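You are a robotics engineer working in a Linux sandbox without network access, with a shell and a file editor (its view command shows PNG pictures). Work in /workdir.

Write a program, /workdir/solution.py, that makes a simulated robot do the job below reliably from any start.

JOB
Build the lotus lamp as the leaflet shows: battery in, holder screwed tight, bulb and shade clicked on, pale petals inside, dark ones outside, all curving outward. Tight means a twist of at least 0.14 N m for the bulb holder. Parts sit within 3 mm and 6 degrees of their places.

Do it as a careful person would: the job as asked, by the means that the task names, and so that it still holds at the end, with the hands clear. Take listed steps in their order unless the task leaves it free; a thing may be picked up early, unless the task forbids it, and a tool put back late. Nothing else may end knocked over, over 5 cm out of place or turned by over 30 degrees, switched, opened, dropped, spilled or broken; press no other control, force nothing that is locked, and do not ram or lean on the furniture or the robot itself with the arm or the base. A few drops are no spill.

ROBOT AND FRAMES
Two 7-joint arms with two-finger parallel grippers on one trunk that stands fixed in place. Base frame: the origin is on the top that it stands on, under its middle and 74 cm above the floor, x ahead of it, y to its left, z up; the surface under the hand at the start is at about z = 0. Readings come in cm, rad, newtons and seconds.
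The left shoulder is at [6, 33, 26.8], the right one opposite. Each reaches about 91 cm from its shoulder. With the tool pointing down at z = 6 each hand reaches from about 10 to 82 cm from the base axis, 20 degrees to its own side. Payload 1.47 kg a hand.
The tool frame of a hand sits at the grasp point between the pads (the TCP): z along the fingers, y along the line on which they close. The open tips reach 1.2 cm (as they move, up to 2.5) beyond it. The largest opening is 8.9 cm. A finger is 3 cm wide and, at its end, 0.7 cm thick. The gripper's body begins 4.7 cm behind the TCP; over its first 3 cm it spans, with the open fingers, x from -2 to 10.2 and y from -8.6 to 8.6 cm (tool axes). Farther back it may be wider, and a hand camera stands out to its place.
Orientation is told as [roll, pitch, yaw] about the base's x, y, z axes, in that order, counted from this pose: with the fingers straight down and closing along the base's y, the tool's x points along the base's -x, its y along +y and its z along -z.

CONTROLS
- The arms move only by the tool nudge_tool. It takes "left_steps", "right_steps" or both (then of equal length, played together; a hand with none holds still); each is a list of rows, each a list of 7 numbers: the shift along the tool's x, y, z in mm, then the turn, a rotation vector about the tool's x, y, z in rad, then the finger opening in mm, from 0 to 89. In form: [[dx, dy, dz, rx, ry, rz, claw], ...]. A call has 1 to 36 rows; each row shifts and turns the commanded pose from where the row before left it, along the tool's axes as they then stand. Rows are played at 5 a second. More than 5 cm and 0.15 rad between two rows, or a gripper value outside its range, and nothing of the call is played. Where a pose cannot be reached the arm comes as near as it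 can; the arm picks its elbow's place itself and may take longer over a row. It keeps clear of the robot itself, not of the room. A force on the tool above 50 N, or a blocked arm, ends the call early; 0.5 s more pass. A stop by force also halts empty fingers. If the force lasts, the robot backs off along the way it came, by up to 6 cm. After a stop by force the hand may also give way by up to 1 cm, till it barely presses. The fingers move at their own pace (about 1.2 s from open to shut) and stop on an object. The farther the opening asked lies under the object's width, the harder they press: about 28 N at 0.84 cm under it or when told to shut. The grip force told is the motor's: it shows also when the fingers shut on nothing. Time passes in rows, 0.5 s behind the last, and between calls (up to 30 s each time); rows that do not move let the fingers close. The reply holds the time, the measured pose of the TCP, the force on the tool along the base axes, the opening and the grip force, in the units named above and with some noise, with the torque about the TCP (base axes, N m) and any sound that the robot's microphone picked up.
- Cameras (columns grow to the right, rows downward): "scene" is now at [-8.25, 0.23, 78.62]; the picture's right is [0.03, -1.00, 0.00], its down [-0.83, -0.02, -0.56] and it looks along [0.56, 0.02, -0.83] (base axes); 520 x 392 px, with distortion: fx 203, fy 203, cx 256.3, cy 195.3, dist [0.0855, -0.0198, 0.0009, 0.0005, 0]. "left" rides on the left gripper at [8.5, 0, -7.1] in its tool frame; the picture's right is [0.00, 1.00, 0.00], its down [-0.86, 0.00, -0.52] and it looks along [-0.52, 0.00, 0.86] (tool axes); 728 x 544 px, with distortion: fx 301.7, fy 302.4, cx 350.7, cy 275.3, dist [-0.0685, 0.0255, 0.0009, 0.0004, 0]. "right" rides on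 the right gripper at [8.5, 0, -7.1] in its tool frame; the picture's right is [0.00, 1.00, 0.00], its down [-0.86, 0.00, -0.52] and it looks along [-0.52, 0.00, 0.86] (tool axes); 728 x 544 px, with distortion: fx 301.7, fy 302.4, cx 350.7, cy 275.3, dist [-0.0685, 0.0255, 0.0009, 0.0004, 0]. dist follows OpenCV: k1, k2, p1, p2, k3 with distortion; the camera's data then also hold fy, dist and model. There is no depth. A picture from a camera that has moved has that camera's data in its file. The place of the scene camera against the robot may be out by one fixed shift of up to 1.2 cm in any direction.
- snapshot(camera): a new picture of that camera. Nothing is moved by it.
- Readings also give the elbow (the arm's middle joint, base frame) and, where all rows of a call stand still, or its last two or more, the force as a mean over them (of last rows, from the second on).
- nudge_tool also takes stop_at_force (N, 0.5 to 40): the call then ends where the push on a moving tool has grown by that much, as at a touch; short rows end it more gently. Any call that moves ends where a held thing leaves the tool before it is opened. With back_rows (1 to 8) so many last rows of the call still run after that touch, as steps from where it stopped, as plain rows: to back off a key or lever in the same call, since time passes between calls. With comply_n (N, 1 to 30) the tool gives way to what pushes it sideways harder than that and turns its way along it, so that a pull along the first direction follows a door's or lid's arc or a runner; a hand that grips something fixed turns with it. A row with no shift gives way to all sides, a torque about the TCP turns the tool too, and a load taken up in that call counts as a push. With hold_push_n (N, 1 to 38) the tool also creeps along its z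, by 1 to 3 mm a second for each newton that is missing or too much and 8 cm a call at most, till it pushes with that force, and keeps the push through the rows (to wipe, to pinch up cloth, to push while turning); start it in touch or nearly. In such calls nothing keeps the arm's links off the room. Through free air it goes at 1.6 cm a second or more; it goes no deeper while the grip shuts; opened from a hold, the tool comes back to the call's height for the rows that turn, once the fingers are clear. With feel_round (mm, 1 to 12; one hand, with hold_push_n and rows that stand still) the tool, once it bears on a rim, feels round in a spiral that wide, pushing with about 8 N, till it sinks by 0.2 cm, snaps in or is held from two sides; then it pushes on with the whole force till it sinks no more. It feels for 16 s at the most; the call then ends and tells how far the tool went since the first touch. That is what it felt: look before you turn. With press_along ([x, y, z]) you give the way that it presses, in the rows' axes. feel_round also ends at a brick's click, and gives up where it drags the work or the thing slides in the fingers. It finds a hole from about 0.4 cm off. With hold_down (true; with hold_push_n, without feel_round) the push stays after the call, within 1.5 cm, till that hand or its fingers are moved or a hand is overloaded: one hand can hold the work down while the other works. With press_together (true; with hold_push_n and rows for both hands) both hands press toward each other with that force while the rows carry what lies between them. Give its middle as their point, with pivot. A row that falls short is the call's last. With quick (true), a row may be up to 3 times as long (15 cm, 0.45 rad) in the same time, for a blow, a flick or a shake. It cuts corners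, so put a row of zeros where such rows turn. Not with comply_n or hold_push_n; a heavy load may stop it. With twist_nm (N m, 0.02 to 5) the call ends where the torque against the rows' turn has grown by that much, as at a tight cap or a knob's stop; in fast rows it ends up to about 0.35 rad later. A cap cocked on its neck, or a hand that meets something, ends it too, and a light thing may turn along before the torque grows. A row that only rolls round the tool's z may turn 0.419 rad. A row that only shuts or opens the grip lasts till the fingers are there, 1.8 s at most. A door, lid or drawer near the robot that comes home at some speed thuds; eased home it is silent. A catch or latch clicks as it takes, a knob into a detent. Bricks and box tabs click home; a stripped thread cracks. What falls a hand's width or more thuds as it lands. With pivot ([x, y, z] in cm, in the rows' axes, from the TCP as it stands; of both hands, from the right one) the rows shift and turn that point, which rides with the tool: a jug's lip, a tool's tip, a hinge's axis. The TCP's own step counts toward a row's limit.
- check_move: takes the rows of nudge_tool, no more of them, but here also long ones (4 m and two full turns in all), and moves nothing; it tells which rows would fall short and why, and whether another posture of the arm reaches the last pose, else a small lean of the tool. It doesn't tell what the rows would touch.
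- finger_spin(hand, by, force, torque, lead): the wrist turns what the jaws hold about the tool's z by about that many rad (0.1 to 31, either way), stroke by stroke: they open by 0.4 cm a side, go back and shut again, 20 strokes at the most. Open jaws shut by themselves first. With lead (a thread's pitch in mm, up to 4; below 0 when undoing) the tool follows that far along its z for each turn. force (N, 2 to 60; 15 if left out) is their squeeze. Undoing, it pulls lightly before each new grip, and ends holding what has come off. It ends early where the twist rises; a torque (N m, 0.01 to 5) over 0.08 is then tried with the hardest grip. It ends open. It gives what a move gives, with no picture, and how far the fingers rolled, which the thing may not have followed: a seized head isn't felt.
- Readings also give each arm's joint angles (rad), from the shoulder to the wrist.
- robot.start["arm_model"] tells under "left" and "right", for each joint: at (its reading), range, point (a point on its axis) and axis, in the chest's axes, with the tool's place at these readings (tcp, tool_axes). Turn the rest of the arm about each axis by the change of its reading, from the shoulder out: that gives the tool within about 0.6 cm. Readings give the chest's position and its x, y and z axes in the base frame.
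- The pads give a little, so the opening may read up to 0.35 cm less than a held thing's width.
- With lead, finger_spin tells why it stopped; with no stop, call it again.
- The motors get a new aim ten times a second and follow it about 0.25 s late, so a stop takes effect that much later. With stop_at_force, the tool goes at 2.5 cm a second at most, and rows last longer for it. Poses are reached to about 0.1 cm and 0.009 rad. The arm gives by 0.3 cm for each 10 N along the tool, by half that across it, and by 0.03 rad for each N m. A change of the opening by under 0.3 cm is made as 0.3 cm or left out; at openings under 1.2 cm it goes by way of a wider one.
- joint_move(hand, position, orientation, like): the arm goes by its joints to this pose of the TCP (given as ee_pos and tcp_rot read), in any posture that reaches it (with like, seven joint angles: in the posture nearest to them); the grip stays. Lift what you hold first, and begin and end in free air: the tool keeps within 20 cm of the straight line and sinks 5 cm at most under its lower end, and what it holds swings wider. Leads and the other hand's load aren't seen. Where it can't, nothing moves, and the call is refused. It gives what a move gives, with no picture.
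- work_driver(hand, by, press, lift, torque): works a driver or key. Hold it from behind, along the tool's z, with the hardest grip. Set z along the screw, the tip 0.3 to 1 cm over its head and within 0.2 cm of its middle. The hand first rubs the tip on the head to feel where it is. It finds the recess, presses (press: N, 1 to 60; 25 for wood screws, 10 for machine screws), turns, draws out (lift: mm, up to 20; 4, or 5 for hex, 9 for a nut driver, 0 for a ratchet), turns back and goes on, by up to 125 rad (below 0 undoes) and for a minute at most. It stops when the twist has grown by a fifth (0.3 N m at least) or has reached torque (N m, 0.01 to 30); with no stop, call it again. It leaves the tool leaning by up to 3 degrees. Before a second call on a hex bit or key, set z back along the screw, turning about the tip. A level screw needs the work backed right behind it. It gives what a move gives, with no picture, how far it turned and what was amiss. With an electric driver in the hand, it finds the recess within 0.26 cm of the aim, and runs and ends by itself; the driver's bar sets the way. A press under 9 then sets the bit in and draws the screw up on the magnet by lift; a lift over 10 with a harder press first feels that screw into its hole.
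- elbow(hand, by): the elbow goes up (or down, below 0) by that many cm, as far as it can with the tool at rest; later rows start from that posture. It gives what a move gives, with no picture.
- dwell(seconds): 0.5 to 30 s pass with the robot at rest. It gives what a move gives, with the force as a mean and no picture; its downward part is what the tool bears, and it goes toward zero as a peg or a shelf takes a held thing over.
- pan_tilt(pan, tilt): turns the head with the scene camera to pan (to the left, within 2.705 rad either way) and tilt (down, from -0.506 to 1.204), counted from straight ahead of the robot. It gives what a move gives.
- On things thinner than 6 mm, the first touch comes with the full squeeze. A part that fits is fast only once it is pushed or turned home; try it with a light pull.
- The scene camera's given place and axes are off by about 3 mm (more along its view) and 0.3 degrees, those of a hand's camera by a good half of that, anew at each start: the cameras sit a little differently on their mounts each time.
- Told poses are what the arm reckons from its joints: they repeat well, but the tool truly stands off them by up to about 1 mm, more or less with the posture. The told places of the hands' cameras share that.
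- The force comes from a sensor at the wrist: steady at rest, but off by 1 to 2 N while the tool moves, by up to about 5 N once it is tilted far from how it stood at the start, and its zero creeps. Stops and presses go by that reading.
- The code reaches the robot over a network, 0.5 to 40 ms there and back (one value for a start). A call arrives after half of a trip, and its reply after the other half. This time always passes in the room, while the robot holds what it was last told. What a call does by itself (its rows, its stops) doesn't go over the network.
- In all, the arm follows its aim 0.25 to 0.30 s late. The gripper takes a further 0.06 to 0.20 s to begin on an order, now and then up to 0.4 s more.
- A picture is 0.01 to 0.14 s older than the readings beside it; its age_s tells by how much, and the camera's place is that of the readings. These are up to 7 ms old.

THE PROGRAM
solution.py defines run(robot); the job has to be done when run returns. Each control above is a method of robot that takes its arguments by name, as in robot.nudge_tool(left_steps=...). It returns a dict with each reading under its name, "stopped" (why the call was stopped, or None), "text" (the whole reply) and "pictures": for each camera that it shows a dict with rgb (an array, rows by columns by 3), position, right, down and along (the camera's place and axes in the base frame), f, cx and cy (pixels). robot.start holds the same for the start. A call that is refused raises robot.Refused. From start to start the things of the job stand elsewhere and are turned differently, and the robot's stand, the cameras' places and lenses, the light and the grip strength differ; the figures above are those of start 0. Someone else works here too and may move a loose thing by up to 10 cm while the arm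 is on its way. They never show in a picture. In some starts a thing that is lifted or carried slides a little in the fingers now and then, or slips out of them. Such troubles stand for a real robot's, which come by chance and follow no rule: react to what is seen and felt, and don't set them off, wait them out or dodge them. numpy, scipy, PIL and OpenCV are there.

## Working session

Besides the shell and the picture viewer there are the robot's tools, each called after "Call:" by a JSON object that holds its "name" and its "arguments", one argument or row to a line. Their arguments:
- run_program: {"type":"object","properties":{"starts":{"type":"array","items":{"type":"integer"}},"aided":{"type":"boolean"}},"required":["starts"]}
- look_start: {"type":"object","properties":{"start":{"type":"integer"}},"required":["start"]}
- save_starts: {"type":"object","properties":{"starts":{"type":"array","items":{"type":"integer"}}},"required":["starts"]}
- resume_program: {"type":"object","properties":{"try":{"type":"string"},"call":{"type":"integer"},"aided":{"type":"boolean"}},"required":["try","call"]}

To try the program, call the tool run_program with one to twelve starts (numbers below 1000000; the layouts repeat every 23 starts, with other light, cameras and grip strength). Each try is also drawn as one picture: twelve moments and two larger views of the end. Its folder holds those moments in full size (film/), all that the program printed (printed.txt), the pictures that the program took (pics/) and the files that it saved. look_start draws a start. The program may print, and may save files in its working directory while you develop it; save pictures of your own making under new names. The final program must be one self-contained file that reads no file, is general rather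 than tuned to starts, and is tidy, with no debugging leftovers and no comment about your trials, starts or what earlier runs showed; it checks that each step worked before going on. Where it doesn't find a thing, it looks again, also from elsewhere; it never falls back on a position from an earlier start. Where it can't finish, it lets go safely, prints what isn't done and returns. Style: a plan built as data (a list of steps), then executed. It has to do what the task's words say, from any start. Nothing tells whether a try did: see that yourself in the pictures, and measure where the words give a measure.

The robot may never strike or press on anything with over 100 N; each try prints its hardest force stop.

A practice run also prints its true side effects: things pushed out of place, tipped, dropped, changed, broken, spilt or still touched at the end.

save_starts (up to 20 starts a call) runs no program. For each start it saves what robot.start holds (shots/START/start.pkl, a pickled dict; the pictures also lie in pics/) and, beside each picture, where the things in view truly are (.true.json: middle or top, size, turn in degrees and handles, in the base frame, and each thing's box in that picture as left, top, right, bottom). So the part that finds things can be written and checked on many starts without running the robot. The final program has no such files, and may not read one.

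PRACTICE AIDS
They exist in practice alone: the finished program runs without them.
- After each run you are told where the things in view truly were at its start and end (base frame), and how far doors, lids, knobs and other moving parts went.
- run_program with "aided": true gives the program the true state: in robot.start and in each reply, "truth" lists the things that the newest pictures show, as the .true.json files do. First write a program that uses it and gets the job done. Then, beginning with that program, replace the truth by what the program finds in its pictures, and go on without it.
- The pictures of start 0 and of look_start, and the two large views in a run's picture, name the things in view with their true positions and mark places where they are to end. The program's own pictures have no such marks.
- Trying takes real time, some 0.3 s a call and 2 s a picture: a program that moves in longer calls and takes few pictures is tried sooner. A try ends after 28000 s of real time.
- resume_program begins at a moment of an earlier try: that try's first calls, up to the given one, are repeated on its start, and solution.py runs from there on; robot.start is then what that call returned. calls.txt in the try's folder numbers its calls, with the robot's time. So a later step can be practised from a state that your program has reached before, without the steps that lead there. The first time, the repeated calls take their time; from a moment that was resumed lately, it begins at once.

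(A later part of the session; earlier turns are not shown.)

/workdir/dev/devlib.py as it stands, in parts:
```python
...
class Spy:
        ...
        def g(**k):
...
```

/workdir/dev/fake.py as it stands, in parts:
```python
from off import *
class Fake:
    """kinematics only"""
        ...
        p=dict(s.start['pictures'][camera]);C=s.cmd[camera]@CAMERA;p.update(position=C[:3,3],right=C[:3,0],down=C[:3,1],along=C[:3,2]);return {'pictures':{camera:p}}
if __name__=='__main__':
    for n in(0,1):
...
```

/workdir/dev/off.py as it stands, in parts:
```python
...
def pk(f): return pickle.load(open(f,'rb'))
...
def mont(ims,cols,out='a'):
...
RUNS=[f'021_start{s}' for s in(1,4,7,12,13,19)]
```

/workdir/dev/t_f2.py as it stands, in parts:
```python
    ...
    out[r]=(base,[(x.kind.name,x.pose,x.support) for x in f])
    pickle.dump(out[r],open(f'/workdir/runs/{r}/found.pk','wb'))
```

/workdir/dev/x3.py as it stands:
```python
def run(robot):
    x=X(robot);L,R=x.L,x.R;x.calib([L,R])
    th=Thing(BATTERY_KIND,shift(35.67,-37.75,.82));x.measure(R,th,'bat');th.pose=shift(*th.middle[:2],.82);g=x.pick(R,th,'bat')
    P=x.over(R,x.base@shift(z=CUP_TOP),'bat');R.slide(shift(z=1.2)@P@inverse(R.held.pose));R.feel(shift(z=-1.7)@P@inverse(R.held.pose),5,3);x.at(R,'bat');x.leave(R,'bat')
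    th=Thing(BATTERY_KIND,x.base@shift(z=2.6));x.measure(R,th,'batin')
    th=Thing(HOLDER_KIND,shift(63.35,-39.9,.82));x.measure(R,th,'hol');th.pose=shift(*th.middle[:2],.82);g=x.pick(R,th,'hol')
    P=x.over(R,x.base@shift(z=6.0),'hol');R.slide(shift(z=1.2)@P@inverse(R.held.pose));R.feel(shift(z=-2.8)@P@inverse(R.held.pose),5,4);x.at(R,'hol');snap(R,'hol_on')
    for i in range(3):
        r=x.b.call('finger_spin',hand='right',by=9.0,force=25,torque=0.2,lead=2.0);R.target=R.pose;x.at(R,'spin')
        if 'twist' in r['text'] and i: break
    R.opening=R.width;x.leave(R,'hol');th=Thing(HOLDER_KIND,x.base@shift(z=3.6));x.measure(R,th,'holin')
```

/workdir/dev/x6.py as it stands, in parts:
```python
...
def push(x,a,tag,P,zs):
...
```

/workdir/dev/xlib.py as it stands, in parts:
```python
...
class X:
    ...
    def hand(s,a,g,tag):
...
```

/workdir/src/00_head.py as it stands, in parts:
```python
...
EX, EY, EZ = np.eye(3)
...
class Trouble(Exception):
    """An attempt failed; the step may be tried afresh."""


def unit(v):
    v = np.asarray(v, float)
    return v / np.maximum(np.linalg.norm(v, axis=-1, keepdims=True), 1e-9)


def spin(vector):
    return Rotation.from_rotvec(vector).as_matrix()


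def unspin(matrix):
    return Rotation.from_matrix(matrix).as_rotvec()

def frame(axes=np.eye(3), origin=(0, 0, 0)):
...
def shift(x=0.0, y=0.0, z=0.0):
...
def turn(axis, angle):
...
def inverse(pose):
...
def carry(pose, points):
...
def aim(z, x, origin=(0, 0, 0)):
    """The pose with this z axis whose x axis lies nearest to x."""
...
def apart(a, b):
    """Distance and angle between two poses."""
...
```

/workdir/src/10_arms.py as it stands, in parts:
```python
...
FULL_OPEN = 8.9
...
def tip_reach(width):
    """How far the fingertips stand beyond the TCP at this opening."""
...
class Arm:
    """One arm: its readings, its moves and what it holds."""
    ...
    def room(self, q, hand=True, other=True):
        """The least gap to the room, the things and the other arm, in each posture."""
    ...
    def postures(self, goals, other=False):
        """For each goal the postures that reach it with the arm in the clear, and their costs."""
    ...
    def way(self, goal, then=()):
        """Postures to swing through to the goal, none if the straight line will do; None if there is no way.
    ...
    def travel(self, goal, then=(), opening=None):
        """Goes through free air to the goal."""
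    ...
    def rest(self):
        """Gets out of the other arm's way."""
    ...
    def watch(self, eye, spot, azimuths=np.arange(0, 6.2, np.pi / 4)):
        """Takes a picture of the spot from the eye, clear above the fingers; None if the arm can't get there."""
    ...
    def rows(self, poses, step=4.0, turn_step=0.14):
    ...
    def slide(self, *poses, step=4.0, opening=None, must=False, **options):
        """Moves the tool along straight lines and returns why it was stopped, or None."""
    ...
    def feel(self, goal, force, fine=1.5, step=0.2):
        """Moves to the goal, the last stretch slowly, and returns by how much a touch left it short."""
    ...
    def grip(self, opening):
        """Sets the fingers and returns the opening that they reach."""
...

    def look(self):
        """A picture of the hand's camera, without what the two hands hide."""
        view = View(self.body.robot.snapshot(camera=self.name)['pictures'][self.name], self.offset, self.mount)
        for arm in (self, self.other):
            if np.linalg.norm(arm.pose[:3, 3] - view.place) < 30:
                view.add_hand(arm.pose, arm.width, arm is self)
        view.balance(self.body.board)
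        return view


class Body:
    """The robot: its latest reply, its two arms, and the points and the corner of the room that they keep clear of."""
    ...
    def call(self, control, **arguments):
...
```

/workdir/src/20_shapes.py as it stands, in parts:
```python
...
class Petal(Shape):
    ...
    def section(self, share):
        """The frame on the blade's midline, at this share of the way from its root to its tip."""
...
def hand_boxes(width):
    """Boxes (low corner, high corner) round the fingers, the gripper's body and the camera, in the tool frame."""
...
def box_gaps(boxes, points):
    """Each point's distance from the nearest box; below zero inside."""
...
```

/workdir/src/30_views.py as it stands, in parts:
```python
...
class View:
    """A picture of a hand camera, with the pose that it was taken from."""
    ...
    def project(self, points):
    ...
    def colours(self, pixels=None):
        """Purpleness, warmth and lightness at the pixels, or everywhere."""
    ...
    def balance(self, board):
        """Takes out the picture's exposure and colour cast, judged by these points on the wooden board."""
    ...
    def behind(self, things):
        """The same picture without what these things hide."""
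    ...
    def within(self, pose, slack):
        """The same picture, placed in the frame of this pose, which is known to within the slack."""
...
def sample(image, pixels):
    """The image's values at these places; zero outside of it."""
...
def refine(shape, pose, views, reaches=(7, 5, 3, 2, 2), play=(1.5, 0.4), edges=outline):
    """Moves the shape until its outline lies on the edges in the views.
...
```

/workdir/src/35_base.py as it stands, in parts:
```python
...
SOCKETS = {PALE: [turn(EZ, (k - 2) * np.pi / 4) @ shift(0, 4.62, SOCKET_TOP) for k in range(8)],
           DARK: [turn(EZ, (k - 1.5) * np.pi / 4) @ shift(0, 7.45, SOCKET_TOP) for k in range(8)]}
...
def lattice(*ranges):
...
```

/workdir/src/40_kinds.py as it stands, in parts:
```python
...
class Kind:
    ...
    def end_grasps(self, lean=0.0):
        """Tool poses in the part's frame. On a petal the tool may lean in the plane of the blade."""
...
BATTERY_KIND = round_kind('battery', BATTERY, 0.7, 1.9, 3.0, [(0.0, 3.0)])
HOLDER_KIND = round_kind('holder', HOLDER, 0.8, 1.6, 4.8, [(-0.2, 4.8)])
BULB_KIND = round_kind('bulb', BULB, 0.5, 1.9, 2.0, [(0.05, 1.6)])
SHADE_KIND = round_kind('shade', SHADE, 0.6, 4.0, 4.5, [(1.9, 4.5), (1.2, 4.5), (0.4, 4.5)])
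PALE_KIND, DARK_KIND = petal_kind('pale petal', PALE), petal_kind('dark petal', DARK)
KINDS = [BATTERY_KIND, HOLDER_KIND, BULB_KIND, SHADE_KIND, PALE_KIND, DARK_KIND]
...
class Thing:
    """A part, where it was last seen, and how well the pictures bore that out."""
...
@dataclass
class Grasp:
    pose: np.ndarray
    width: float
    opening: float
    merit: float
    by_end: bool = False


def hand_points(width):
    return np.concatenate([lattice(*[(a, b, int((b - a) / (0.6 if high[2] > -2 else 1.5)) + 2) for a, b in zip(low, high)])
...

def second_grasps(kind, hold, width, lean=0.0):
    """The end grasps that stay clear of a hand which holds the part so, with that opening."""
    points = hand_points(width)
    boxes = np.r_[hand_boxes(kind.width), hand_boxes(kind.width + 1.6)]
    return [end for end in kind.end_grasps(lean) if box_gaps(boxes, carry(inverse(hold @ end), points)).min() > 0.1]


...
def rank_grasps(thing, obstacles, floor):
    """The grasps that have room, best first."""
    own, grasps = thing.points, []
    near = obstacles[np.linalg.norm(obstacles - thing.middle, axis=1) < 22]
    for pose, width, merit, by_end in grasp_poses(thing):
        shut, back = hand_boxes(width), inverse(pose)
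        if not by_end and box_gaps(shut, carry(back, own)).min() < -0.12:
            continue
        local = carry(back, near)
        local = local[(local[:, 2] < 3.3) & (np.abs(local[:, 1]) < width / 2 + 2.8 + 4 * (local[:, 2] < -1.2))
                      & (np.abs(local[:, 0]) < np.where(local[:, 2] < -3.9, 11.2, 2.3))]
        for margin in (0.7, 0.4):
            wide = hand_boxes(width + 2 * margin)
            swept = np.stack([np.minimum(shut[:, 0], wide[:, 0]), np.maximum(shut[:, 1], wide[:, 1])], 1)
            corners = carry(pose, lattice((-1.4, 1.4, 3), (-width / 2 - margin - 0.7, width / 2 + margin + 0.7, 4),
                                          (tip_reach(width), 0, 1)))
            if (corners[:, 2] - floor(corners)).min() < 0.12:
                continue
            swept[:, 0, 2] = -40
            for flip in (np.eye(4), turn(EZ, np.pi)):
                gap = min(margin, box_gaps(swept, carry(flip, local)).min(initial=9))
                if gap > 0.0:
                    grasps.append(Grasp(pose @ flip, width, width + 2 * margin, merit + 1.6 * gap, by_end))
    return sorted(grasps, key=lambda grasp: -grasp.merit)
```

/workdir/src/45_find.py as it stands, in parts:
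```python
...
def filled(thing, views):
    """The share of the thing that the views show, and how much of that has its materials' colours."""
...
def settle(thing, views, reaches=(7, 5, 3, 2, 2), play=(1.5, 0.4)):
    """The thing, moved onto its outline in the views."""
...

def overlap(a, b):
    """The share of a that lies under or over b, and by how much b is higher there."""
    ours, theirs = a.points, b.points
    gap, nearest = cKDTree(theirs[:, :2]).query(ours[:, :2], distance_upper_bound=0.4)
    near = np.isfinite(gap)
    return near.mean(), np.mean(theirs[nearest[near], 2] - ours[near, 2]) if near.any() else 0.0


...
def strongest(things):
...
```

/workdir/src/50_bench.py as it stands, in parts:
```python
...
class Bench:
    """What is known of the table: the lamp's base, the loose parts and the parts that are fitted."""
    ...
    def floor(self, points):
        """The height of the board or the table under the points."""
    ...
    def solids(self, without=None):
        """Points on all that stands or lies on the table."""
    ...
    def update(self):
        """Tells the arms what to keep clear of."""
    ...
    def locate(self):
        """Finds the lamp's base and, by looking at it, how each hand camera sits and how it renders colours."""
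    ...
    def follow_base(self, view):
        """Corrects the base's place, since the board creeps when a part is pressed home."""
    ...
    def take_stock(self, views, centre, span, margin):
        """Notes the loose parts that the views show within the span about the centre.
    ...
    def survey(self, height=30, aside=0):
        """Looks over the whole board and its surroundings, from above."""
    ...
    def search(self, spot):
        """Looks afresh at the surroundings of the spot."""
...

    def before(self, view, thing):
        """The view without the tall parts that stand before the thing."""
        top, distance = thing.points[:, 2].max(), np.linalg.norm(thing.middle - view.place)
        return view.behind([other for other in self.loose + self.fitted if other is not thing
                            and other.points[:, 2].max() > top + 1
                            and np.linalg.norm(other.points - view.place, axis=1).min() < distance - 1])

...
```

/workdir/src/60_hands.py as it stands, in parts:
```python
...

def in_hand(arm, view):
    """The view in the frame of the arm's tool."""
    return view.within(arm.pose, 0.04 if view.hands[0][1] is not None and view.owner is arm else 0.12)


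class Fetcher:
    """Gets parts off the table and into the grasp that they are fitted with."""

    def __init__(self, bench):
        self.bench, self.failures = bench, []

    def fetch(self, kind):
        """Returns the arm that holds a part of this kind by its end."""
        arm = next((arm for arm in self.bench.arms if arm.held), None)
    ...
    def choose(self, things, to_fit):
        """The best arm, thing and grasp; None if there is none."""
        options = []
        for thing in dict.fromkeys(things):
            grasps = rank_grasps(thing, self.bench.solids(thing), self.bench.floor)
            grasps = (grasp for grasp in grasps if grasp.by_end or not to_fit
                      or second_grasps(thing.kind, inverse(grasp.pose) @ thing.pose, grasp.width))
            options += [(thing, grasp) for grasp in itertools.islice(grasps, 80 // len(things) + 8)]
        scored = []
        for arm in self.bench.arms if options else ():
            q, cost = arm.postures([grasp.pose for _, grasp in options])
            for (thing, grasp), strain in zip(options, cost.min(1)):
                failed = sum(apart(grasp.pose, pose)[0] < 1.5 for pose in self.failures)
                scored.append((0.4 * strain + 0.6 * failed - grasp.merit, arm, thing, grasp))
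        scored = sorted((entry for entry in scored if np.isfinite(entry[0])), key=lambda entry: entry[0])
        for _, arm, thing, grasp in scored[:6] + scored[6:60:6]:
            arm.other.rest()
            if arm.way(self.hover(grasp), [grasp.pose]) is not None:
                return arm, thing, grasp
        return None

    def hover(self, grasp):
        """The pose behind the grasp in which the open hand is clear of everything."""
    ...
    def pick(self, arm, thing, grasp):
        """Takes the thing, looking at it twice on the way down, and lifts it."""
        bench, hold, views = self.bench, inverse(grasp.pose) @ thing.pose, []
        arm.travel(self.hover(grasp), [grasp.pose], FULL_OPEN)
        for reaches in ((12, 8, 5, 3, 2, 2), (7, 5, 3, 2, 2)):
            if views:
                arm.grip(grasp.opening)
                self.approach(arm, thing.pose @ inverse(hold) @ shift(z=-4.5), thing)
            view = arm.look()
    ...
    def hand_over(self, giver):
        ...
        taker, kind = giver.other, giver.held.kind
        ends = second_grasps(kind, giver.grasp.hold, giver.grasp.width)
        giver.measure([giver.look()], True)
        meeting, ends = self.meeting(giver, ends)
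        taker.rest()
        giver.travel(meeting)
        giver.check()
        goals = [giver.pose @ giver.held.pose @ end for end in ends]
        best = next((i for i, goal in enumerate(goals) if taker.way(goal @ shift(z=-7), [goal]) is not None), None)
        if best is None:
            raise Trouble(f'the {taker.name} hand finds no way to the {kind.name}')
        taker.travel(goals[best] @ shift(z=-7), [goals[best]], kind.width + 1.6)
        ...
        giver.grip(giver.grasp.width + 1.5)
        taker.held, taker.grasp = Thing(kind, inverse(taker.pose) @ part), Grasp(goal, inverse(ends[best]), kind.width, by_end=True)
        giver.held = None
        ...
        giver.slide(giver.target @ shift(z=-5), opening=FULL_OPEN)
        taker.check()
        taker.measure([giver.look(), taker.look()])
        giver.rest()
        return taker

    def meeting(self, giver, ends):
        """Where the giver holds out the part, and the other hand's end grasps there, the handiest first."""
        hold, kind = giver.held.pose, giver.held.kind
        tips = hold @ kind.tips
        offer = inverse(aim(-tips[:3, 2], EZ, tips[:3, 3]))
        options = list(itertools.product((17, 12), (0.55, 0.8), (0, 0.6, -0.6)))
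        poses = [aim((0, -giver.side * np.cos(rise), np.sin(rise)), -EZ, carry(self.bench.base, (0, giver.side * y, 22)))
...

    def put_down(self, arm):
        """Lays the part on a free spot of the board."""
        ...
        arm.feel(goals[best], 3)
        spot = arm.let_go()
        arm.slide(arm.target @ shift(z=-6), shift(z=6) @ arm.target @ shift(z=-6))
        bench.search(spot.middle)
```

```bash
cd /workdir && python3 - <<'E'
p='src/00_head.py';s=open(p).read()
s=s.replace('''    """An attempt failed; the step may be tried afresh."""
''','''    """An attempt failed; the step may be tried afresh."""


class Changed(Trouble):
    """Things near a spot are not as they were believed to be."""

    def __init__(self, message, spot):
        super().__init__(message)
        self.spot = spot


class Missing(Trouble):
    """None of the known parts will do."""
''')
open(p,'w').write(s)

p='src/40_kinds.py';s=open(p).read()
s=s.replace('''class Grasp:
    pose: np.ndarray
    width: float
    opening: float
    merit: float
    by_end: bool = False
''','''class Grasp:
    """A tool pose on a part, and the part's pose in the tool frame there."""
    pose: np.ndarray
    hold: np.ndarray
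    width: float
    by_end: bool
    opening: float = 0.0
    merit: float = 0.0
''')
s=s.replace('''def second_grasps(kind, hold, width, lean=0.0):
    """The end grasps that stay clear of a hand which holds the part so, with that opening."""
    points = hand_points(width)
    boxes = np.r_[hand_boxes(kind.width), hand_boxes(kind.width + 1.6)]
    return [end for end in kind.end_grasps(lean) if box_gaps(boxes, carry(inverse(hold @ end), points)).min() > 0.1]
''','''def second_grasps(kind, grasp):
    """The end grasps that stay clear of a hand which has this grasp on the part."""
    points = hand_points(grasp.width)
    points = points[np.linalg.norm(points - (grasp.hold @ kind.tips)[:3, 3], axis=1) < 12]
    boxes = np.r_[hand_boxes(kind.width), hand_boxes(kind.width + 1.6)]
    return (end for end in kind.end_grasps() if box_gaps(boxes, carry(inverse(grasp.hold @ end), points)).min() > 0.1)
''')
s=s.replace('''                    grasps.append(Grasp(pose @ flip, width, width + 2 * margin, merit + 1.6 * gap, by_end))
''','''                    hold = flip @ back @ thing.pose
                    in_sight = 0.1 * np.clip(carry(hold, thing.kind.shape.middle)[0], -1, 1)
                    grasps.append(Grasp(pose @ flip, hold, width, by_end, width + 2 * margin, merit + 1.6 * gap + in_sight))
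''')
open(p,'w').write(s)

p='src/10_arms.py';s=open(p).read()
s=s.replace('''    def look(self):''','''    def push(self, force, rows, **options):
        """Presses with this force for some rows."""
        self.play([[0, 0, 0, 0, 0, 0, 10 * self.opening]] * rows, hold_push_n=force, **options)
        self.target = self.pose

    def check(self):
        if not self.holds:
            raise Trouble(f'the {self.held.kind.name} has slipped out of the {self.name} hand')

    def measure(self, views, play=(0.5, 0.15)):
        """Finds how the part sits in the hand, and returns by how much its foot has shifted."""
        self.check()
        views = [view.within(self.pose, 0.04 if view.camera == self.name else 0.12) for view in views]
        fit = fit_in_hand(self.held, views, play)
        if fit.support < 0.25:
            raise Trouble(f'the {fit.kind.name} in the {self.name} hand is not to be made out')
        moved, self.held = apart(fit.pose, self.held.pose)[0], fit
        return moved

    def look(self):''')
s=s.replace('''        view.balance(self.body.board)
''','''        view.camera = self.name
        view.balance(self.body.board)
''')
open(p,'w').write(s)

p='src/45_find.py';s=open(p).read()
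s=s.replace('''def overlap(a, b):''','''def fit_in_hand(thing, views, play):
    """The thing, moved onto its outline in views that are placed in the tool frame. Round parts stay between the pads."""
    shape, pose, (place, tilt) = thing.kind.shape, thing.pose, play
    play = (place, place, place, tilt, tilt, tilt)
    if not thing.kind.is_petal:
        along = pose[:3, 2] * (1, 0, 1)
        pose, play = aim(along, np.cross(EY, along), pose[:3, 3] * (1, 0, 1)), (place, 0.02, place, 0.005, tilt, 0.005)
    fits = [Thing(thing.kind, *refine(shape, pose, views, (12, 8, 5, 3, 2, 2) if place > 0.2 else (4, 3, 2), play))]
    if fits[0].support < 0.45 and place > 0.2:
        pads = shift(z=1.2)
        slips = [pads @ turn(EY, angle) @ inverse(pads) for angle in (-0.5, -0.3, -0.15, 0.15, 0.3, 0.5)]
        slips += [shift(x, 0, z) for x, z in ((0.9, 0), (-0.9, 0), (0, 0.9), (0, -0.9))]
        fits += [Thing(thing.kind, *refine(shape, slip @ pose, views, (14, 8, 5, 3, 2, 2), play)) for slip in slips]
    best = strongest(fits)
    return best if best.support > fits[0].support + 0.06 else fits[0]


def overlap(a, b):''')
open(p,'w').write(s)

p='src/50_bench.py';s=open(p).read()
s=s.replace('''    def before(self, view, thing):''','''    def release(self, arm):
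        """Opens the hand a little and returns the part, which is then loose."""
        thing = Thing(arm.held.kind, arm.pose @ arm.held.pose)
        self.loose.append(thing)
        self.fresh, arm.held = False, None
        arm.grip(arm.width + 1.2)
        self.update()
        return thing

    def before(self, view, thing):''')
open(p,'w').write(s)

p='src/60_hands.py';s=open(p).read()
a=s.index("def in_hand");b=s.index("class Fetcher")
s=s[:a]+s[b:]
s=s.replace('''            grasps = (grasp for grasp in grasps if grasp.by_end or not to_fit
                      or second_grasps(thing.kind, inverse(grasp.pose) @ thing.pose, grasp.width))
''','''            grasps = (grasp for grasp in grasps if grasp.by_end or not to_fit
                      or next(second_grasps(thing.kind, grasp), None) is not None)
''')
s=s.replace("bench, hold, views = self.bench, inverse(grasp.pose) @ thing.pose, []","bench, hold, views = self.bench, grasp.hold, []")
s=s.replace('''        ends = second_grasps(kind, giver.grasp.hold, giver.grasp.width)
        giver.measure([giver.look()], True)
        meeting, ends = self.meeting(giver, ends)
        taker.rest()
        giver.travel(meeting)
        giver.check()
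''','''        taker.rest()
        meeting, ends = self.meeting(giver, list(second_grasps(kind, giver.grasp)))
        giver.travel(meeting)
        view = giver.look()
        giver.measure([view])
''')
s=s.replace('''        giver.check()
        giver.measure([giver.look(), taker.look()], True)
''','''        giver.measure([view, taker.look()])
''')
s=s.replace("Grasp(goal, inverse(ends[best]), kind.width, by_end=True)","Grasp(goal, inverse(ends[best]), kind.width, True)")
s=s.replace('''        taker.check()
        taker.measure([giver.look(), taker.look()])
''','''        taker.measure([giver.look(), taker.look()])
''')
s=s.replace('''        spot = arm.let_go()
''','''        spot = bench.release(arm).middle
''').replace("bench.search(spot.middle)","bench.search(spot)")
s=s.replace('''        if best is None:
            raise Trouble(f'the hands find no place''','''        if best is None:
            raise Trouble(f'the hands find no place''')
s=s.replace('''        hold, kind = giver.held.pose, giver.held.kind
        tips = hold''','''        hold, kind = giver.held.pose, giver.held.kind
        if not ends:
            raise Trouble(f'the {kind.name} is not held so that it can be passed on')
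        tips = hold''')
open(p,'w').write(s)
E
cat > src/70_plan.py <<'E'
# ---------------------------------------------------------------------------- the plan

@dataclass(eq=False)
class Step:
    """One part to fit. Heights are counted from its seat."""
    title: str
    kind: Kind
    seat: np.ndarray          # the part's pose when it is home, in the frame of the lamp's base
    rim: float                # the height at which it meets its place
    rest: float               # the height down to which it is lowered
    finish: str               # what is then done to it
    standoff: float = 0.0     # how far outside of its place it comes down, to pass the parts that are there


PLAN = [Step('battery in', BATTERY_KIND, shift(z=2.9), 2.3, 0.6, 'drop_in'),
        Step('holder screwed tight', HOLDER_KIND, shift(z=4.05), 2.3, 0.64, 'screw'),
        Step('bulb clicked on', BULB_KIND, shift(z=7.15), 0.8, 0.1, 'click'),
        Step('shade clicked on', SHADE_KIND, shift(z=7.0), 1.0, 0.1, 'click')]
PLAN += [Step(f'{kind.name} in socket {k + 1}', kind, SOCKETS[kind.shape][k] @ shift(z=-1.78), 1.78, 0.0, 'leave', standoff)
         for kind, standoff in ((PALE_KIND, 0.0), (DARK_KIND, 2.0)) for k in (0, 2, 4, 6, 1, 3, 5, 7)]

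ATTEMPTS = 7
TIGHT = 0.2                   # N m
CLICK_FORCES = (10, 16, 20, 24, 28, 32)


class Builder:
    """Carries out the plan's steps and checks each."""

    def __init__(self, robot):
        self.body = Body(robot)
        self.bench = Bench(self.body)
        self.fetcher = Fetcher(self.bench)
        self.done = {}

    def carry_out(self, step):
        """Tries the step until it has worked; whether it has."""
        trouble = None
        for attempt in range(ATTEMPTS):
            try:
                if trouble:
                    self.recover(trouble, attempt)
                arm = self.fetcher.fetch(step.kind)
                self.lower(arm, step, self.bring(arm, step))
                self.note_fitted(step, getattr(self, step.finish)(arm, step))
                return True
            except Trouble as error:
                trouble = error
                print(f'{step.title}: {trouble}')
        return False

    def note_fitted(self, step, thing):
        self.bench.loose.remove(thing)
        thing.pose = self.bench.base @ step.seat
        self.bench.fitted.append(thing)
        self.bench.update()
        self.done[step] = thing

    def stand_back(self):
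        """Takes the hands back from what they are at, and returns the spots where a part was lost."""
        spots = []
        for arm in self.bench.arms:
            arm.target = arm.pose
            if arm.held and not arm.holds:
                arm.held = None
                spots.append(arm.pose[:3, 3])
        for arm in sorted(self.bench.arms, key=lambda arm: bool(arm.held)):
            if not arm.held and arm.holds:
                arm.grip(arm.width + 1.2)
            if arm.room(arm.joints[None])[0] < 1.5:
                arm.slide(arm.pose @ shift(z=-8), step=1.5)
        return spots

    def recover(self, trouble, attempt):
        """Gets the hands clear and finds out afresh what the trouble has put in doubt."""
        for spot in self.stand_back() + ([trouble.spot] if isinstance(trouble, Changed) else []):
            self.bench.search(spot)
        if isinstance(trouble, Missing):
            self.bench.survey(30 + 3 * (attempt % 2), 2 * attempt - 2)
        for arm in self.bench.arms:
            if arm.held and attempt % 3 == 0:
                self.fetcher.put_down(arm)
            elif arm.held and arm.grasp.by_end:
                self.show(arm)

    def show(self, arm):
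        """Has the other hand's camera see how the part sits in the hand."""
        arm.other.rest()
        axes = np.diag([1.0, 1.0, 1.0])
        spot = carry(self.bench.base, (0, 12 * arm.side, 20))
        goals = [frame(axes, spot) @ turn(EZ, yaw) @ inverse(arm.held.pose) for yaw in (0, np.pi, 0.5, -0.5, 2.6, -2.6)]
        best = arm.choose(goals)
        if best is not None:
            arm.travel(goals[best])
        middle, views = carry(arm.pose, arm.held.middle), [arm.look()]
        for side in ((0, 1), (0.5, 0.85), (-0.5, 0.85)):
            if len(views) < 2:
                view = arm.other.watch(middle + (19 * side[0], -19 * side[1] * arm.side, 9), middle, (0, np.pi))
                views += [view] if view else []
        arm.measure(views)

    def tool_over(self, arm, seat, height, standoff=0.0):
        return self.bench.base @ seat @ shift(0, standoff, height) @ inverse(arm.held.pose)

    def bring(self, arm, step):
        """Carries the part to just over its place; returns the seat, turned as suits the arm."""
        bench = self.bench
        seats = [step.seat @ turn(EZ, angle) for angle in ([0] if step.kind.is_petal else np.arange(0, 6.2, 0.5))]
        top = max([thing.points[:, 2].max() for thing in bench.fitted] + [6])
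        high = top + 2 - step.seat[2, 3]
        for _ in range(3):
            arm.other.rest()
            goals = [self.tool_over(arm, seat, high, step.standoff) for seat in seats]
            best = arm.choose(goals)
            if best is None:
                raise Trouble(f'the {arm.name} hand finds no way to the lamp')
            seat = seats[best]
            arm.travel(goals[best], [self.tool_over(arm, seat, 0)])
            if arm.slipped(arm.look()):
                self.show(arm)
                continue
            near = step.rim + 1.2
            arm.slide(self.tool_over(arm, seat, near, step.standoff), self.tool_over(arm, seat, near), step=2, must=True)
            view = arm.look()
            if not arm.slipped(view):
                bench.follow_base(view.behind([Thing(step.kind, arm.pose @ arm.held.pose)]))
                return seat
            arm.slide(self.tool_over(arm, seat, near, step.standoff), goals[best], step=2, must=True)
            self.show(arm)
        raise Trouble(f'the {step.kind.name} keeps sliding in the fingers')

    def lower(self, arm, step, seat):
        """Lets the part down into its place, feeling round for it if it lands on the rim."""
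        def height():
            arm.check()
            return (inverse(self.bench.base @ seat) @ arm.pose @ arm.held.pose)[2, 3] - step.rest

        near = self.tool_over(arm, seat, step.rim + 1.2)
        arm.slide(self.tool_over(arm, seat, step.rim + 0.6))
        arm.feel(self.tool_over(arm, seat, step.rest - 0.25), 4, 4)
        if height() > 0.35:
            arm.push(8, 3, feel_round=4, press_along=(-arm.pose[2, :3]).tolist())
        if height() > 0.35:
            arm.slide(shift(z=1) @ arm.pose, near, near @ shift(z=0), step=1)
            top = shift(z=11) @ self.tool_over(arm, seat, step.rim + 1.2, step.standoff)
            arm.slide(self.tool_over(arm, seat, step.rim + 1.2, step.standoff), top, step=2)
            raise Trouble(f'the {step.kind.name} does not go in')

    def touch(self, arm, step, forces=()):
        """Sets the shut fingertips on the part and presses till it clicks; returns how far above its seat it then is."""
        top = self.bench.base @ step.seat @ shift(z=step.kind.shape.points[:, 2].max())
        on_top = aim(-EZ, arm.pose[:3, 0], top[:3, 3]) @ shift(z=-tip_reach(0))
        above = shift(z=step.rim + 1.2) @ on_top
        arm.slide(shift(z=above[2, 3] - arm.target[2, 3]) @ arm.target, above, step=1.5, must=True)
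        arm.grip(0)
        arm.feel(shift(z=-0.6) @ on_top, 3, 1.6)
        height, snaps = arm.pose[2, 3] - on_top[2, 3], self.body.snaps
        for force in forces if -0.45 < height < 0.45 else ():
            arm.push(force, 8)
            if self.body.snaps > snaps:
                break
        arm.slide(shift(z=1.5) @ arm.target, step=0.4)
        arm.slide(shift(z=6) @ on_top, opening=FULL_OPEN)
        return height

    def expect_seated(self, step, thing, height):
        if not -0.45 < height < 0.35:
            thing.pose = shift(z=max(height, 0)) @ self.bench.base @ step.seat
            raise Changed(f'the {step.kind.name} is not at its height', thing.middle)

    def drop_in(self, arm, step):
        thing = self.bench.release(arm)
        self.expect_seated(step, thing, self.touch(arm, step))
        return thing

    def screw(self, arm, step):
        turned, tight = 0.0, False
        thing = self.bench.release(arm)
        while not tight and turned < 32:
            reply = self.body.call('finger_spin', hand=arm.name, by=12, force=25, torque=TIGHT, lead=2)
            turned += max(abs(reply['fingers rolled']), 3)
            tight = 'torque asked' in str(reply['stopped'])
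        arm.target, arm.opening = arm.pose, arm.width
        height = self.touch(arm, step)
        self.expect_seated(step, thing, height)
        if not tight:
            raise Changed('the holder does not come tight', thing.middle)
        return thing

    def click(self, arm, step):
        snaps = self.body.snaps
        thing = self.bench.release(arm)
        self.expect_seated(step, thing, self.touch(arm, step, CLICK_FORCES))
        if self.body.snaps == snaps:
            raise Changed(f'the {step.kind.name} does not click', thing.middle)
        return thing

    def leave(self, arm, step):
        thing = self.bench.release(arm)
        arm.slide(arm.target @ shift(z=-5), step=1.5)
        arm.slide(shift(z=4) @ arm.target, opening=FULL_OPEN)
        if not self.in_place(step, [arm.look()]):
            raise Changed(f'the {step.kind.name} does not stand in its socket', thing.middle)
        return thing

    def in_place(self, step, views):
        home = Thing(step.kind, self.bench.base @ step.seat)
        seen = settle(home, views, (10, 6, 4, 2, 2), (0.2, 0.05))
        return seen.support > 0.25 and filled(seen, views)[1] > 0.5 and np.linalg.norm(seen.middle - home.middle) < 0.8

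    def stand_down(self):
        """Leaves the hands empty and clear of the lamp."""
        self.stand_back()
        for arm in self.bench.arms:
            if arm.held:
                self.fetcher.put_down(arm)
            arm.rest()


def run(robot):
    builder = Builder(robot)
    try:
        builder.bench.locate()
        builder.bench.survey()
        for step in PLAN:
            if not builder.carry_out(step):
                break
        builder.stand_down()
    except Trouble as trouble:
        print(trouble)
    left = [step.title for step in PLAN if step not in builder.done]
    print(f'Not done: {", ".join(left)}.' if left else 'The lamp is built.')
E
python3 - <<'E'
p='/workdir/src/10_arms.py';s=open(p).read()
s=s.replace('''    def look(self):''','''    def slipped(self, view):
        """Whether the hand's own view shows that the part has slid in the fingers."""
        self.check()
        fit = fit_in_hand(self.held, [view.within(self.pose, 0.04)], (0.4, 0.1))
        if fit.support > 0.25 and apart(fit.pose, self.held.pose)[0] < 0.4:
            self.measure([view], (0.1, 0.02))
            return False
        return True

    def look(self):''')
open(p,'w').write(s)
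E
grep -n "fingers rolled" -r runs/012_start0/*.txt | head -3 | cut -c1-300; ls runs/012_start0 | head -30
```

```text
runs/012_start0/log.txt:74:#58 t116.4 finge R [43.96, -3.04, 8.35] [0.015, 0.005, 0.934] F[0.1, -0.1, 0.4] w7.1 g0.1 {'by': 9.0, 'force': 25, 'torque': 0.2, 'lead': 2.0} fingers rolled: 9.006 | strokes: 4
runs/012_start0/log.txt:76:#59 t158.1 finge R [43.97, -2.98, 8.02] [0.0, -0.004, 1.353] F[-0.3, 0.2, -0.1] w7.1 g0.1 {'by': 9.0, 'force': 25, 'torque': 0.2, 'lead': 2.0} fingers rolled: 9.006 | strokes: 4
runs/012_start0/log.txt:78:#60 t182.1 finge R [43.98, -3.01, 7.97] [-0.004, 0.002, -1.48] F[-0.2, 0.2, -0.2] w7.1 g0.0 {'by': 9.0, 'force': 25, 'torque': 0.2, 'lead': 2.0} fingers rolled: 0.524 | strokes: 2 | stopped: the twist at the wrist rose to the torque asked for
bat_done.pkl
bat_hover.pkl
bat_l0.pkl
bat_l1.pkl
bat_over.pkl
batin_l0.pkl
batin_l1.pkl
cal_left0.pkl
cal_left1.pkl
cal_left2.pkl
cal_right0.pkl
cal_right1.pkl
cal_right2.pkl
calls.txt
film
film.png
hol_done.pkl
hol_hover.pkl
hol_l0.pkl
hol_l1.pkl
hol_on.pkl
hol_over.pkl
holin_l0.pkl
holin_l1.pkl
log.txt
pics
printed.txt
solution.py
```

```bash
cd /workdir && python3 - <<'E'
p='src/70_plan.py';s=open(p).read()
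s=s.replace('''        turned, tight = 0.0, False
        thing = self.bench.release(arm)
        while not tight and turned < 32:
            reply = self.body.call('finger_spin', hand=arm.name, by=12, force=25, torque=TIGHT, lead=2)
            turned += max(abs(reply['fingers rolled']), 3)
            tight = 'torque asked' in str(reply['stopped'])
''','''        thing = self.bench.release(arm)
        spins = (self.body.call('finger_spin', hand=arm.name, by=11, force=25, torque=TIGHT, lead=2) for _ in range(4))
        tight = any('torque asked' in str(reply['stopped']) for reply in spins)
''')
open(p,'w').write(s)
E
cd dev; cat > t_plan.py <<'E'
import glob,pickle,sys,time
exec(open('/workdir/dev/off.py').read());exec(open('/workdir/dev/fake.py').read().replace('from off import *','').split("if __name__")[0])
KD={k.name:k for k in KINDS}
def layout(r): 
    b,f=pk(f'/workdir/runs/{r}/found.pk');return b,[Thing(KD[n],T,s) for n,T,s in f]
settle=lambda t,*a,**k:Thing(t.kind,t.pose,.8);fit_in_hand=settle;filled=lambda *a:(1,.9)
Bench.follow_base=lambda s,v:None;Bench.surprising=lambda *a:False;Bench.before=lambda s,v,t:v;View.behind=lambda s,t:s;View.balance=lambda s,b:None
def _stock(s,*a): s.fresh=s.surveyed=True;s.update()
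Bench.take_stock=_stock
Arm.holds=property(lambda s:s.held is not None)
def _sq(arm,kind,width): arm.grip(width);return True
Fetcher.squeeze=staticmethod(_sq)
def _spin(s,**k): s.r=dict(s.r,stopped='torque asked');s.t+=80;return s.r
Fake.finger_spin=_spin
_t=Builder.touch
def _touch(s,*a): _t(s,*a);s.body.snaps+=1;return 0
Builder.touch=_touch
_p=Fetcher.pick
def _pick(s,arm,thing,g):
    print(f'   pick {arm.name[0]} {thing.kind.name} {thing.middle.round(0)} w{g.width:.1f}/{g.opening:.1f} at {inverse(g.hold)[:3,3].round(1)} tilt {np.arccos(-g.pose[2,2]):.2f} m{g.merit:.2f} t{s.bench.body.robot.t:.0f} cpu{time.process_time():.0f}') if V else 0
    G.append(g.merit);return _p(s,arm,thing,g)
Fetcher.pick=_pick
V='v' in sys.argv
for r in sys.argv[1:]:
    if r=='v':continue
    G=[];c0=time.process_time();n=int(r.split('start')[1]);f=Fake(n%23,False);B=Builder(f);B.bench.base,B.bench.loose=layout(r);B.bench.take_stock()
    for st in PLAN:
        if not B.carry_out(st):break
    B.stand_down();print(r,len(B.done),'t',round(f.t),'calls',f.calls,'cpu',round(time.process_time()-c0),'picks',len(G),'worst merits',np.sort(G)[:4])
E
time python3 t_plan.py v 021_start19
```

```text
   pick r battery [ 34. -47.   2.] w3.0/4.4 at [-1.8 -0.  -0.1] tilt 0.00 m1.92 t2 cpu1
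   pick r holder [ 32. -33.   3.] w4.8/6.2 at [-0.  -0.   3.9] tilt 0.01 m2.12 t49 cpu2
   pick l bulb [37. 35.  2.] w1.6/3.0 at [-2.   0.   0.3] tilt 0.00 m1.67 t158 cpu3
   pick l dark petal [59. 16.  3.] w5.4/6.8 at [-0.   1.7  7.6] tilt 0.03 m1.99 t196 cpu4
   pick l shade [58.  7.  3.] w4.5/5.9 at [-1.3 -0.   1.8] tilt 0.00 m2.02 t227 cpu7
   pick r pale petal [ 54. -36.   3.] w1.6/3.0 at [-0.   2.2  0.4] tilt 0.07 m1.72 t269 cpu12
   pick r pale petal [ 48. -35.   2.] w4.4/5.8 at [0.  2.9 5.4] tilt 0.18 m1.79 t310 cpu14
   pick r pale petal [ 42. -36.   2.] w4.4/5.8 at [0.  2.9 6.2] tilt 0.08 m1.98 t350 cpu19
   pick r pale petal [ 63. -40.   1.] w1.6/3.0 at [-0.   1.8  0. ] tilt 0.02 m2.17 t391 cpu21
   pick r pale petal [ 58. -43.   2.] w4.4/5.8 at [0.  2.9 6.2] tilt 0.01 m1.98 t433 cpu24
   pick r pale petal [ 53. -26.   2.] w1.6/3.0 at [-0.   2.2 -0.7] tilt 0.43 m1.46 t472 cpu27
   pick r pale petal [ 39. -16.   2.] w4.4/5.2 at [-0.   3.2  6.2] tilt 0.00 m1.33 t514 cpu29
   pick l dark petal [59. -5.  2.] w1.6/3.0 at [-0.  -2.   1.4] tilt 0.02 m1.72 t552 cpu30
   pick r pale petal [ 58. -10.   2.] w1.6/2.4 at [ 0.   1.8 -0.3] tilt 0.32 m1.43 t579 cpu32
   pick l dark petal [56. 26.  2.] w5.4/6.8 at [0.  0.7 6.2] tilt 0.12 m1.84 t616 cpu35
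   pick l dark petal [ 48. -17.   4.] w1.6/3.0 at [-0.  -1.8  1.8] tilt 0.03 m1.72 t655 cpu37
   pick l dark petal [58. -1.  2.] w1.6/3.0 at [ 0.  -2.   1.4] tilt 0.02 m1.16 t694 cpu40
   pick l dark petal [52.  8.  2.] w1.6/2.4 at [-0.  -1.9  1.1] tilt 0.00 m0.84 t733 cpu42
dark petal in socket 2: no dark petal can be grasped
dark petal in socket 2: no dark petal can be grasped
dark petal in socket 2: no dark petal can be grasped
dark petal in socket 2: no dark petal can be grasped
dark petal in socket 2: no dark petal can be grasped
dark petal in socket 2: no dark petal can be grasped
dark petal in socket 2: no dark petal can be grasped
021_start19 16 t 956 calls 582 cpu 54 picks 18 worst merits [0.84 1.16 1.33 1.43]
real	0m53.710s
user	0m54.593s
sys	0m0.178s
```

```bash
cd /workdir/dev; cat > t_gr.py <<'E'
exec(open('/workdir/dev/t_plan.py').read().split("V='v' in")[0])
for r in sys.argv[1:]:
    n=int(r.split('start')[1]);f=Fake(n%23,False);B=Builder(f);b=B.bench;b.base,b.loose=layout(r);b.take_stock();allt=list(b.loose)
    for a in b.arms:a.rest()
    for th in allt:
        b.loose=[th];b.fitted=[Thing(s.kind,b.base@s.seat) for s in PLAN[:{PALE_KIND:4,DARK_KIND:12}.get(th.kind,0)]];b.update()
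        gs=rank_grasps(th,b.solids(th),b.floor);g2=[g for g in gs if g.by_end or next(second_grasps(th.kind,g),None) is not None]
        s=''
        for a in b.arms:
            if g2:
                c=a.postures([g.pose for g in g2])[1].min(1);ok=[i for i in np.flatnonzero(np.isfinite(c))];s+=f' {a.name[0]} {len(ok)}'
                w=next((j for j,i in enumerate(ok[:12]) if a.way(B.fetcher.hover(g2[i]),[g2[i].pose]) is not None),None)
                if w is not None: s+=f' way#{w} m{g2[ok[w]].merit:.2f} c{c[ok[w]]:.1f}'
        print(th.kind.name[:5],carry(inverse(b.base),th.middle).round(0),th.pose[:3,2].round(1),len(gs),len(g2),s)
E
time python3 t_gr.py 021_start19
```

```text
dark  [-17.  33.   1.] [-0.3  0.9  0.3] 0 0 
dark  [14. 40.  1.] [ 0.8 -0.3  0.5] 0 0 
dark  [15. 19.  3.] [-0.1 -0.8  0.6] 204 88  l 88 way#0 m1.99 c0.1 r 0
dark  [15. -2.  2.] [ 0.1 -0.9  0.4] 30 17  l 13 way#0 m1.72 c0.1 r 17 way#0 m1.72 c0.1
dark  [ 8. 11.  2.] [ 0.4 -0.9  0.4] 6 6  l 6 way#0 m0.84 c0.0 r 6 way#0 m0.84 c0.1
dark  [-4. 29.  2.] [-0.4  0.8  0.4] 0 0 
dark  [12. 29.  2.] [0.9 0.3 0.2] 152 144  l 144 way#0 m1.84 c0.0 r 56 way#0 m1.58 c0.3
dark  [-9. 17.  2.] [-0.9 -0.   0.4] 0 0 
pale  [  9. -23.   2.] [-0.9  0.2 -0.2] 8 8  l 0 r 8 way#0 m1.46 c0.3
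pale  [ 10. -33.   3.] [-0.7 -0.7 -0. ] 152 94  l 0 r 94 way#0 m1.72 c0.1
pale  [ 14. -40.   2.] [-0.9  0.4 -0.1] 172 126  l 0 r 74 way#0 m1.98 c0.2
pale  [ -5. -13.   2.] [ 0.5  0.9 -0.1] 122 112  l 112 way#0 m1.98 c0.1 r 112 way#0 m1.98 c0.0
pale  [ 19. -37.   1.] [-1.   0.2 -0.2] 76 74  l 0 r 66 way#0 m2.17 c1.4
pale  [ -2. -32.   2.] [ 0.4 -0.9 -0.1] 134 94  l 15 way#0 m0.89 c0.4 r 94 way#0 m1.98 c0.0
pale  [  4. -32.   2.] [-1.  -0.1 -0.1] 60 54  l 0 r 54 way#0 m1.81 c0.4
shade [14. 10.  3.] [ 0.1  1.  -0.1] 578 516  l 474 way#0 m2.02 c0.1 r 386 way#0 m2.02 c0.1
bulb [-7. 38.  2.] [-0.5 -0.8  0.1] 8 8  l 8 way#0 m1.67 c0.2 r 0
holde [-12. -30.   3.] [ 0. -0.  1.] 28 28  l 28 r 28 way#0 m2.12 c1.3
batte [-10. -44.   2.] [ 0.1 -1.  -0. ] 20 16  l 0 r 16 way#0 m1.92 c0.4
pale  [15. -7.  2.] [ 0.9  0.2 -0.3] 108 102  l 96 way#0 m2.14 c0.1 r 96 way#0 m2.14 c0.0
real	0m23.430s
user	0m22.510s
sys	0m1.012s
```

```bash
cd /workdir/dev; cat > t_g2.py <<'E'
exec(open('/workdir/dev/t_plan.py').read().split("V='v' in")[0])
for r in RUNS:
    f=Fake(0,False);B=Builder(f);b=B.bench;b.base,L=layout(r)
    for th in L:
        if th.kind.is_petal and th.pose[2,2]<.8:
            n=len(rank_grasps(th,b.solids(),b.floor));sh=th.kind.shape
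            if n<12:
                P=carry(th.pose,[(0,0,.4),*[sh.section(.4)[:3,3]+s*sh.half_width*EX for s in(-1,1)],sh.section(1)[:3,3]])
                print(r[9:],th.kind.name[:4],carry(inverse(b.base),th.middle).round(0),n,'roll %.2f'%np.arcsin(th.pose[2,0]),'tab,edges,tip z',(P[:,2]-b.floor(P)).round(2),'low',(th.points[:,2]-b.floor(th.points)).min().round(2))
E
time python3 t_g2.py
```

```text
1 dark [-4. 24.  2.] 0 roll 0.40 tab,edges,tip z [0.94 0.17 2.29 2.03] low -0.0
1 dark [-13.  31.   2.] 1 roll 0.09 tab,edges,tip z [0.45 0.32 0.81 1.24] low -0.13
1 pale [-17. -27.   1.] 0 roll 0.38 tab,edges,tip z [0.91 0.29 1.04 0.16] low -0.32
4 dark [-17.  33.   1.] 10 roll 0.20 tab,edges,tip z [0.7  0.55 0.74 1.16] low -0.04
4 dark [ 2. 40.  2.] 0 roll -0.04 tab,edges,tip z [0.68 0.71 0.48 1.09] low 0.13
4 dark [-12.  43.   1.] 0 roll 0.23 tab,edges,tip z [0.67 0.31 0.67 0.86] low -0.55
4 pale [ 11. -17.   2.] 10 roll 0.40 tab,edges,tip z [1.22 0.55 2.27 1.29] low 0.25
4 pale [ -1. -17.   2.] 0 roll -0.56 tab,edges,tip z [1.1  2.89 0.54 2.02] low 0.17
7 dark [16. 43.  1.] 4 roll 0.14 tab,edges,tip z [0.69 0.48 0.33 0.71] low -0.56
7 dark [-3. 36.  3.] 0 roll -0.43 tab,edges,tip z [0.51 2.67 0.4  3.04] low -0.26
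7 pale [  5. -22.   2.] 0 roll -0.01 tab,edges,tip z [0.69 1.65 1.58 2.18] low 0.09
7 pale [ -2. -33.   2.] 0 roll 0.44 tab,edges,tip z [1.27 0.39 2.27 1.1 ] low 0.17
12 dark [-6. 18.  3.] 0 roll -0.51 tab,edges,tip z [0.89 2.84 0.19 2.62] low 0.05
12 dark [15. 10.  2.] 0 roll 0.09 tab,edges,tip z [0.61 0.24 0.72 1.77] low -0.5
12 dark [ 8. 10.  2.] 0 roll 0.41 tab,edges,tip z [0.8  0.16 2.29 2.16] low 0.0
12 pale [  4. -39.   1.] 2 roll -0.11 tab,edges,tip z [ 1.46  0.87  0.39 -0.47] low -0.58
12 pale [ -3. -25.   2.] 0 roll -0.02 tab,edges,tip z [0.77 1.64 1.56 2.07] low 0.14
12 pale [ -4. -14.   2.] 8 roll 0.01 tab,edges,tip z [0.65 0.52 0.56 0.76] low 0.16
12 pale [ 11. -42.   1.] 0 roll -0.41 tab,edges,tip z [ 0.71  1.11 -0.66 -0.53] low -0.87
13 dark [-14.  43.   1.] 0 roll -0.20 tab,edges,tip z [0.67 0.72 0.54 1.16] low -0.44
13 dark [ 3. 32.  3.] 0 roll 0.44 tab,edges,tip z [0.89 0.29 2.59 2.5 ] low 0.13
13 dark [19.  7.  2.] 8 roll 0.02 tab,edges,tip z [0.72 1.31 0.55 1.69] low -0.7
13 pale [-15. -23.   2.] 0 roll 0.01 tab,edges,tip z [0.79 0.46 0.5  1.38] low 0.11
13 pale [ 11. -18.   2.] 0 roll -0.51 tab,edges,tip z [0.9  2.44 0.29 2.09] low 0.14
19 dark [-17.  33.   1.] 0 roll 0.23 tab,edges,tip z [0.56 0.37 0.7  1.08] low -0.18
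19 dark [14. 40.  1.] 0 roll 0.02 tab,edges,tip z [-0.39  0.28  0.38  1.6 ] low -0.95
19 dark [-4. 29.  2.] 0 roll 0.35 tab,edges,tip z [0.9  0.19 2.02 1.85] low 0.0
19 dark [-9. 17.  2.] 0 roll 0.45 tab,edges,tip z [0.8  0.16 2.49 2.35] low 0.01
19 pale [  9. -23.   2.] 8 roll -0.43 tab,edges,tip z [1.23 2.25 0.38 1.1 ] low 0.16
real	0m10.362s
user	0m10.367s
sys	0m0.111s
```

```bash
cd /workdir/dev; cat > t_bd.py <<'E'
from off import *
ims=[]
for r in RUNS:
    base,vs,tr=survey(r);g=lattice((26,-24,251),(55,-55,551),(.88,0,1)).reshape(251,551,3);P=carry(base,g);acc=np.zeros((251,551,4),np.float32)
    for v in vs[6:]:
        px=v.project(P);w=sample(v.free,px)*(np.linalg.norm(P-v.place,axis=-1)/30)**-10;acc[...,:3]+=w[...,None]*v.colours(px);acc[...,3]+=w
    c=acc[...,:3]/(acc[...,3:]+1e-9);wood=(c[...,1]>.28)&(c[...,0]<0);grey=(c[...,1]<.25)&(c[...,0]<0.05)
    def edge(a,b,co): 
        d=(a[:-3]&b[3:]).sum(1);i=np.convolve(d,[1,1,1],'same').argmax();return round((co[i+1]+co[i+2])/2,1)
    xs,ys=g[:,0,0],g[0,:,1]
    print(r,'far',edge(wood[:60][::-1],grey[:60][::-1],xs[:60][::-1]),'table',edge(grey[:40][::-1],wood[:40][::-1],xs[:40][::-1]),'near',edge(wood[180:,np.abs(ys)>25],grey[180:,np.abs(ys)>25],xs[180:]),'left',edge(wood.T[:120][::-1],grey.T[:120][::-1],ys[:120][::-1]),'right',edge(wood.T[430:],grey.T[430:],ys[430:]))
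    ims.append(np.uint8(np.clip(c[...,1]*300,0,255))[...,None].repeat(3,2))
mont(ims,2)
E
python3 t_bd.py
```

```text
021_start1 far 19.5 table 21.7 near -15.7 left 41.1 right -41.1
021_start4 far 19.5 table 21.7 near -15.5 left 41.1 right -41.1
021_start7 far 19.5 table 21.7 near -15.7 left 41.1 right -41.1
021_start12 far 19.5 table 21.7 near -15.7 left 41.1 right -41.1
021_start13 far 19.5 table 21.7 near -15.7 left 41.1 right -41.1
021_start19 far 19.5 table 21.7 near -15.5 left 41.1 right -41.1
```

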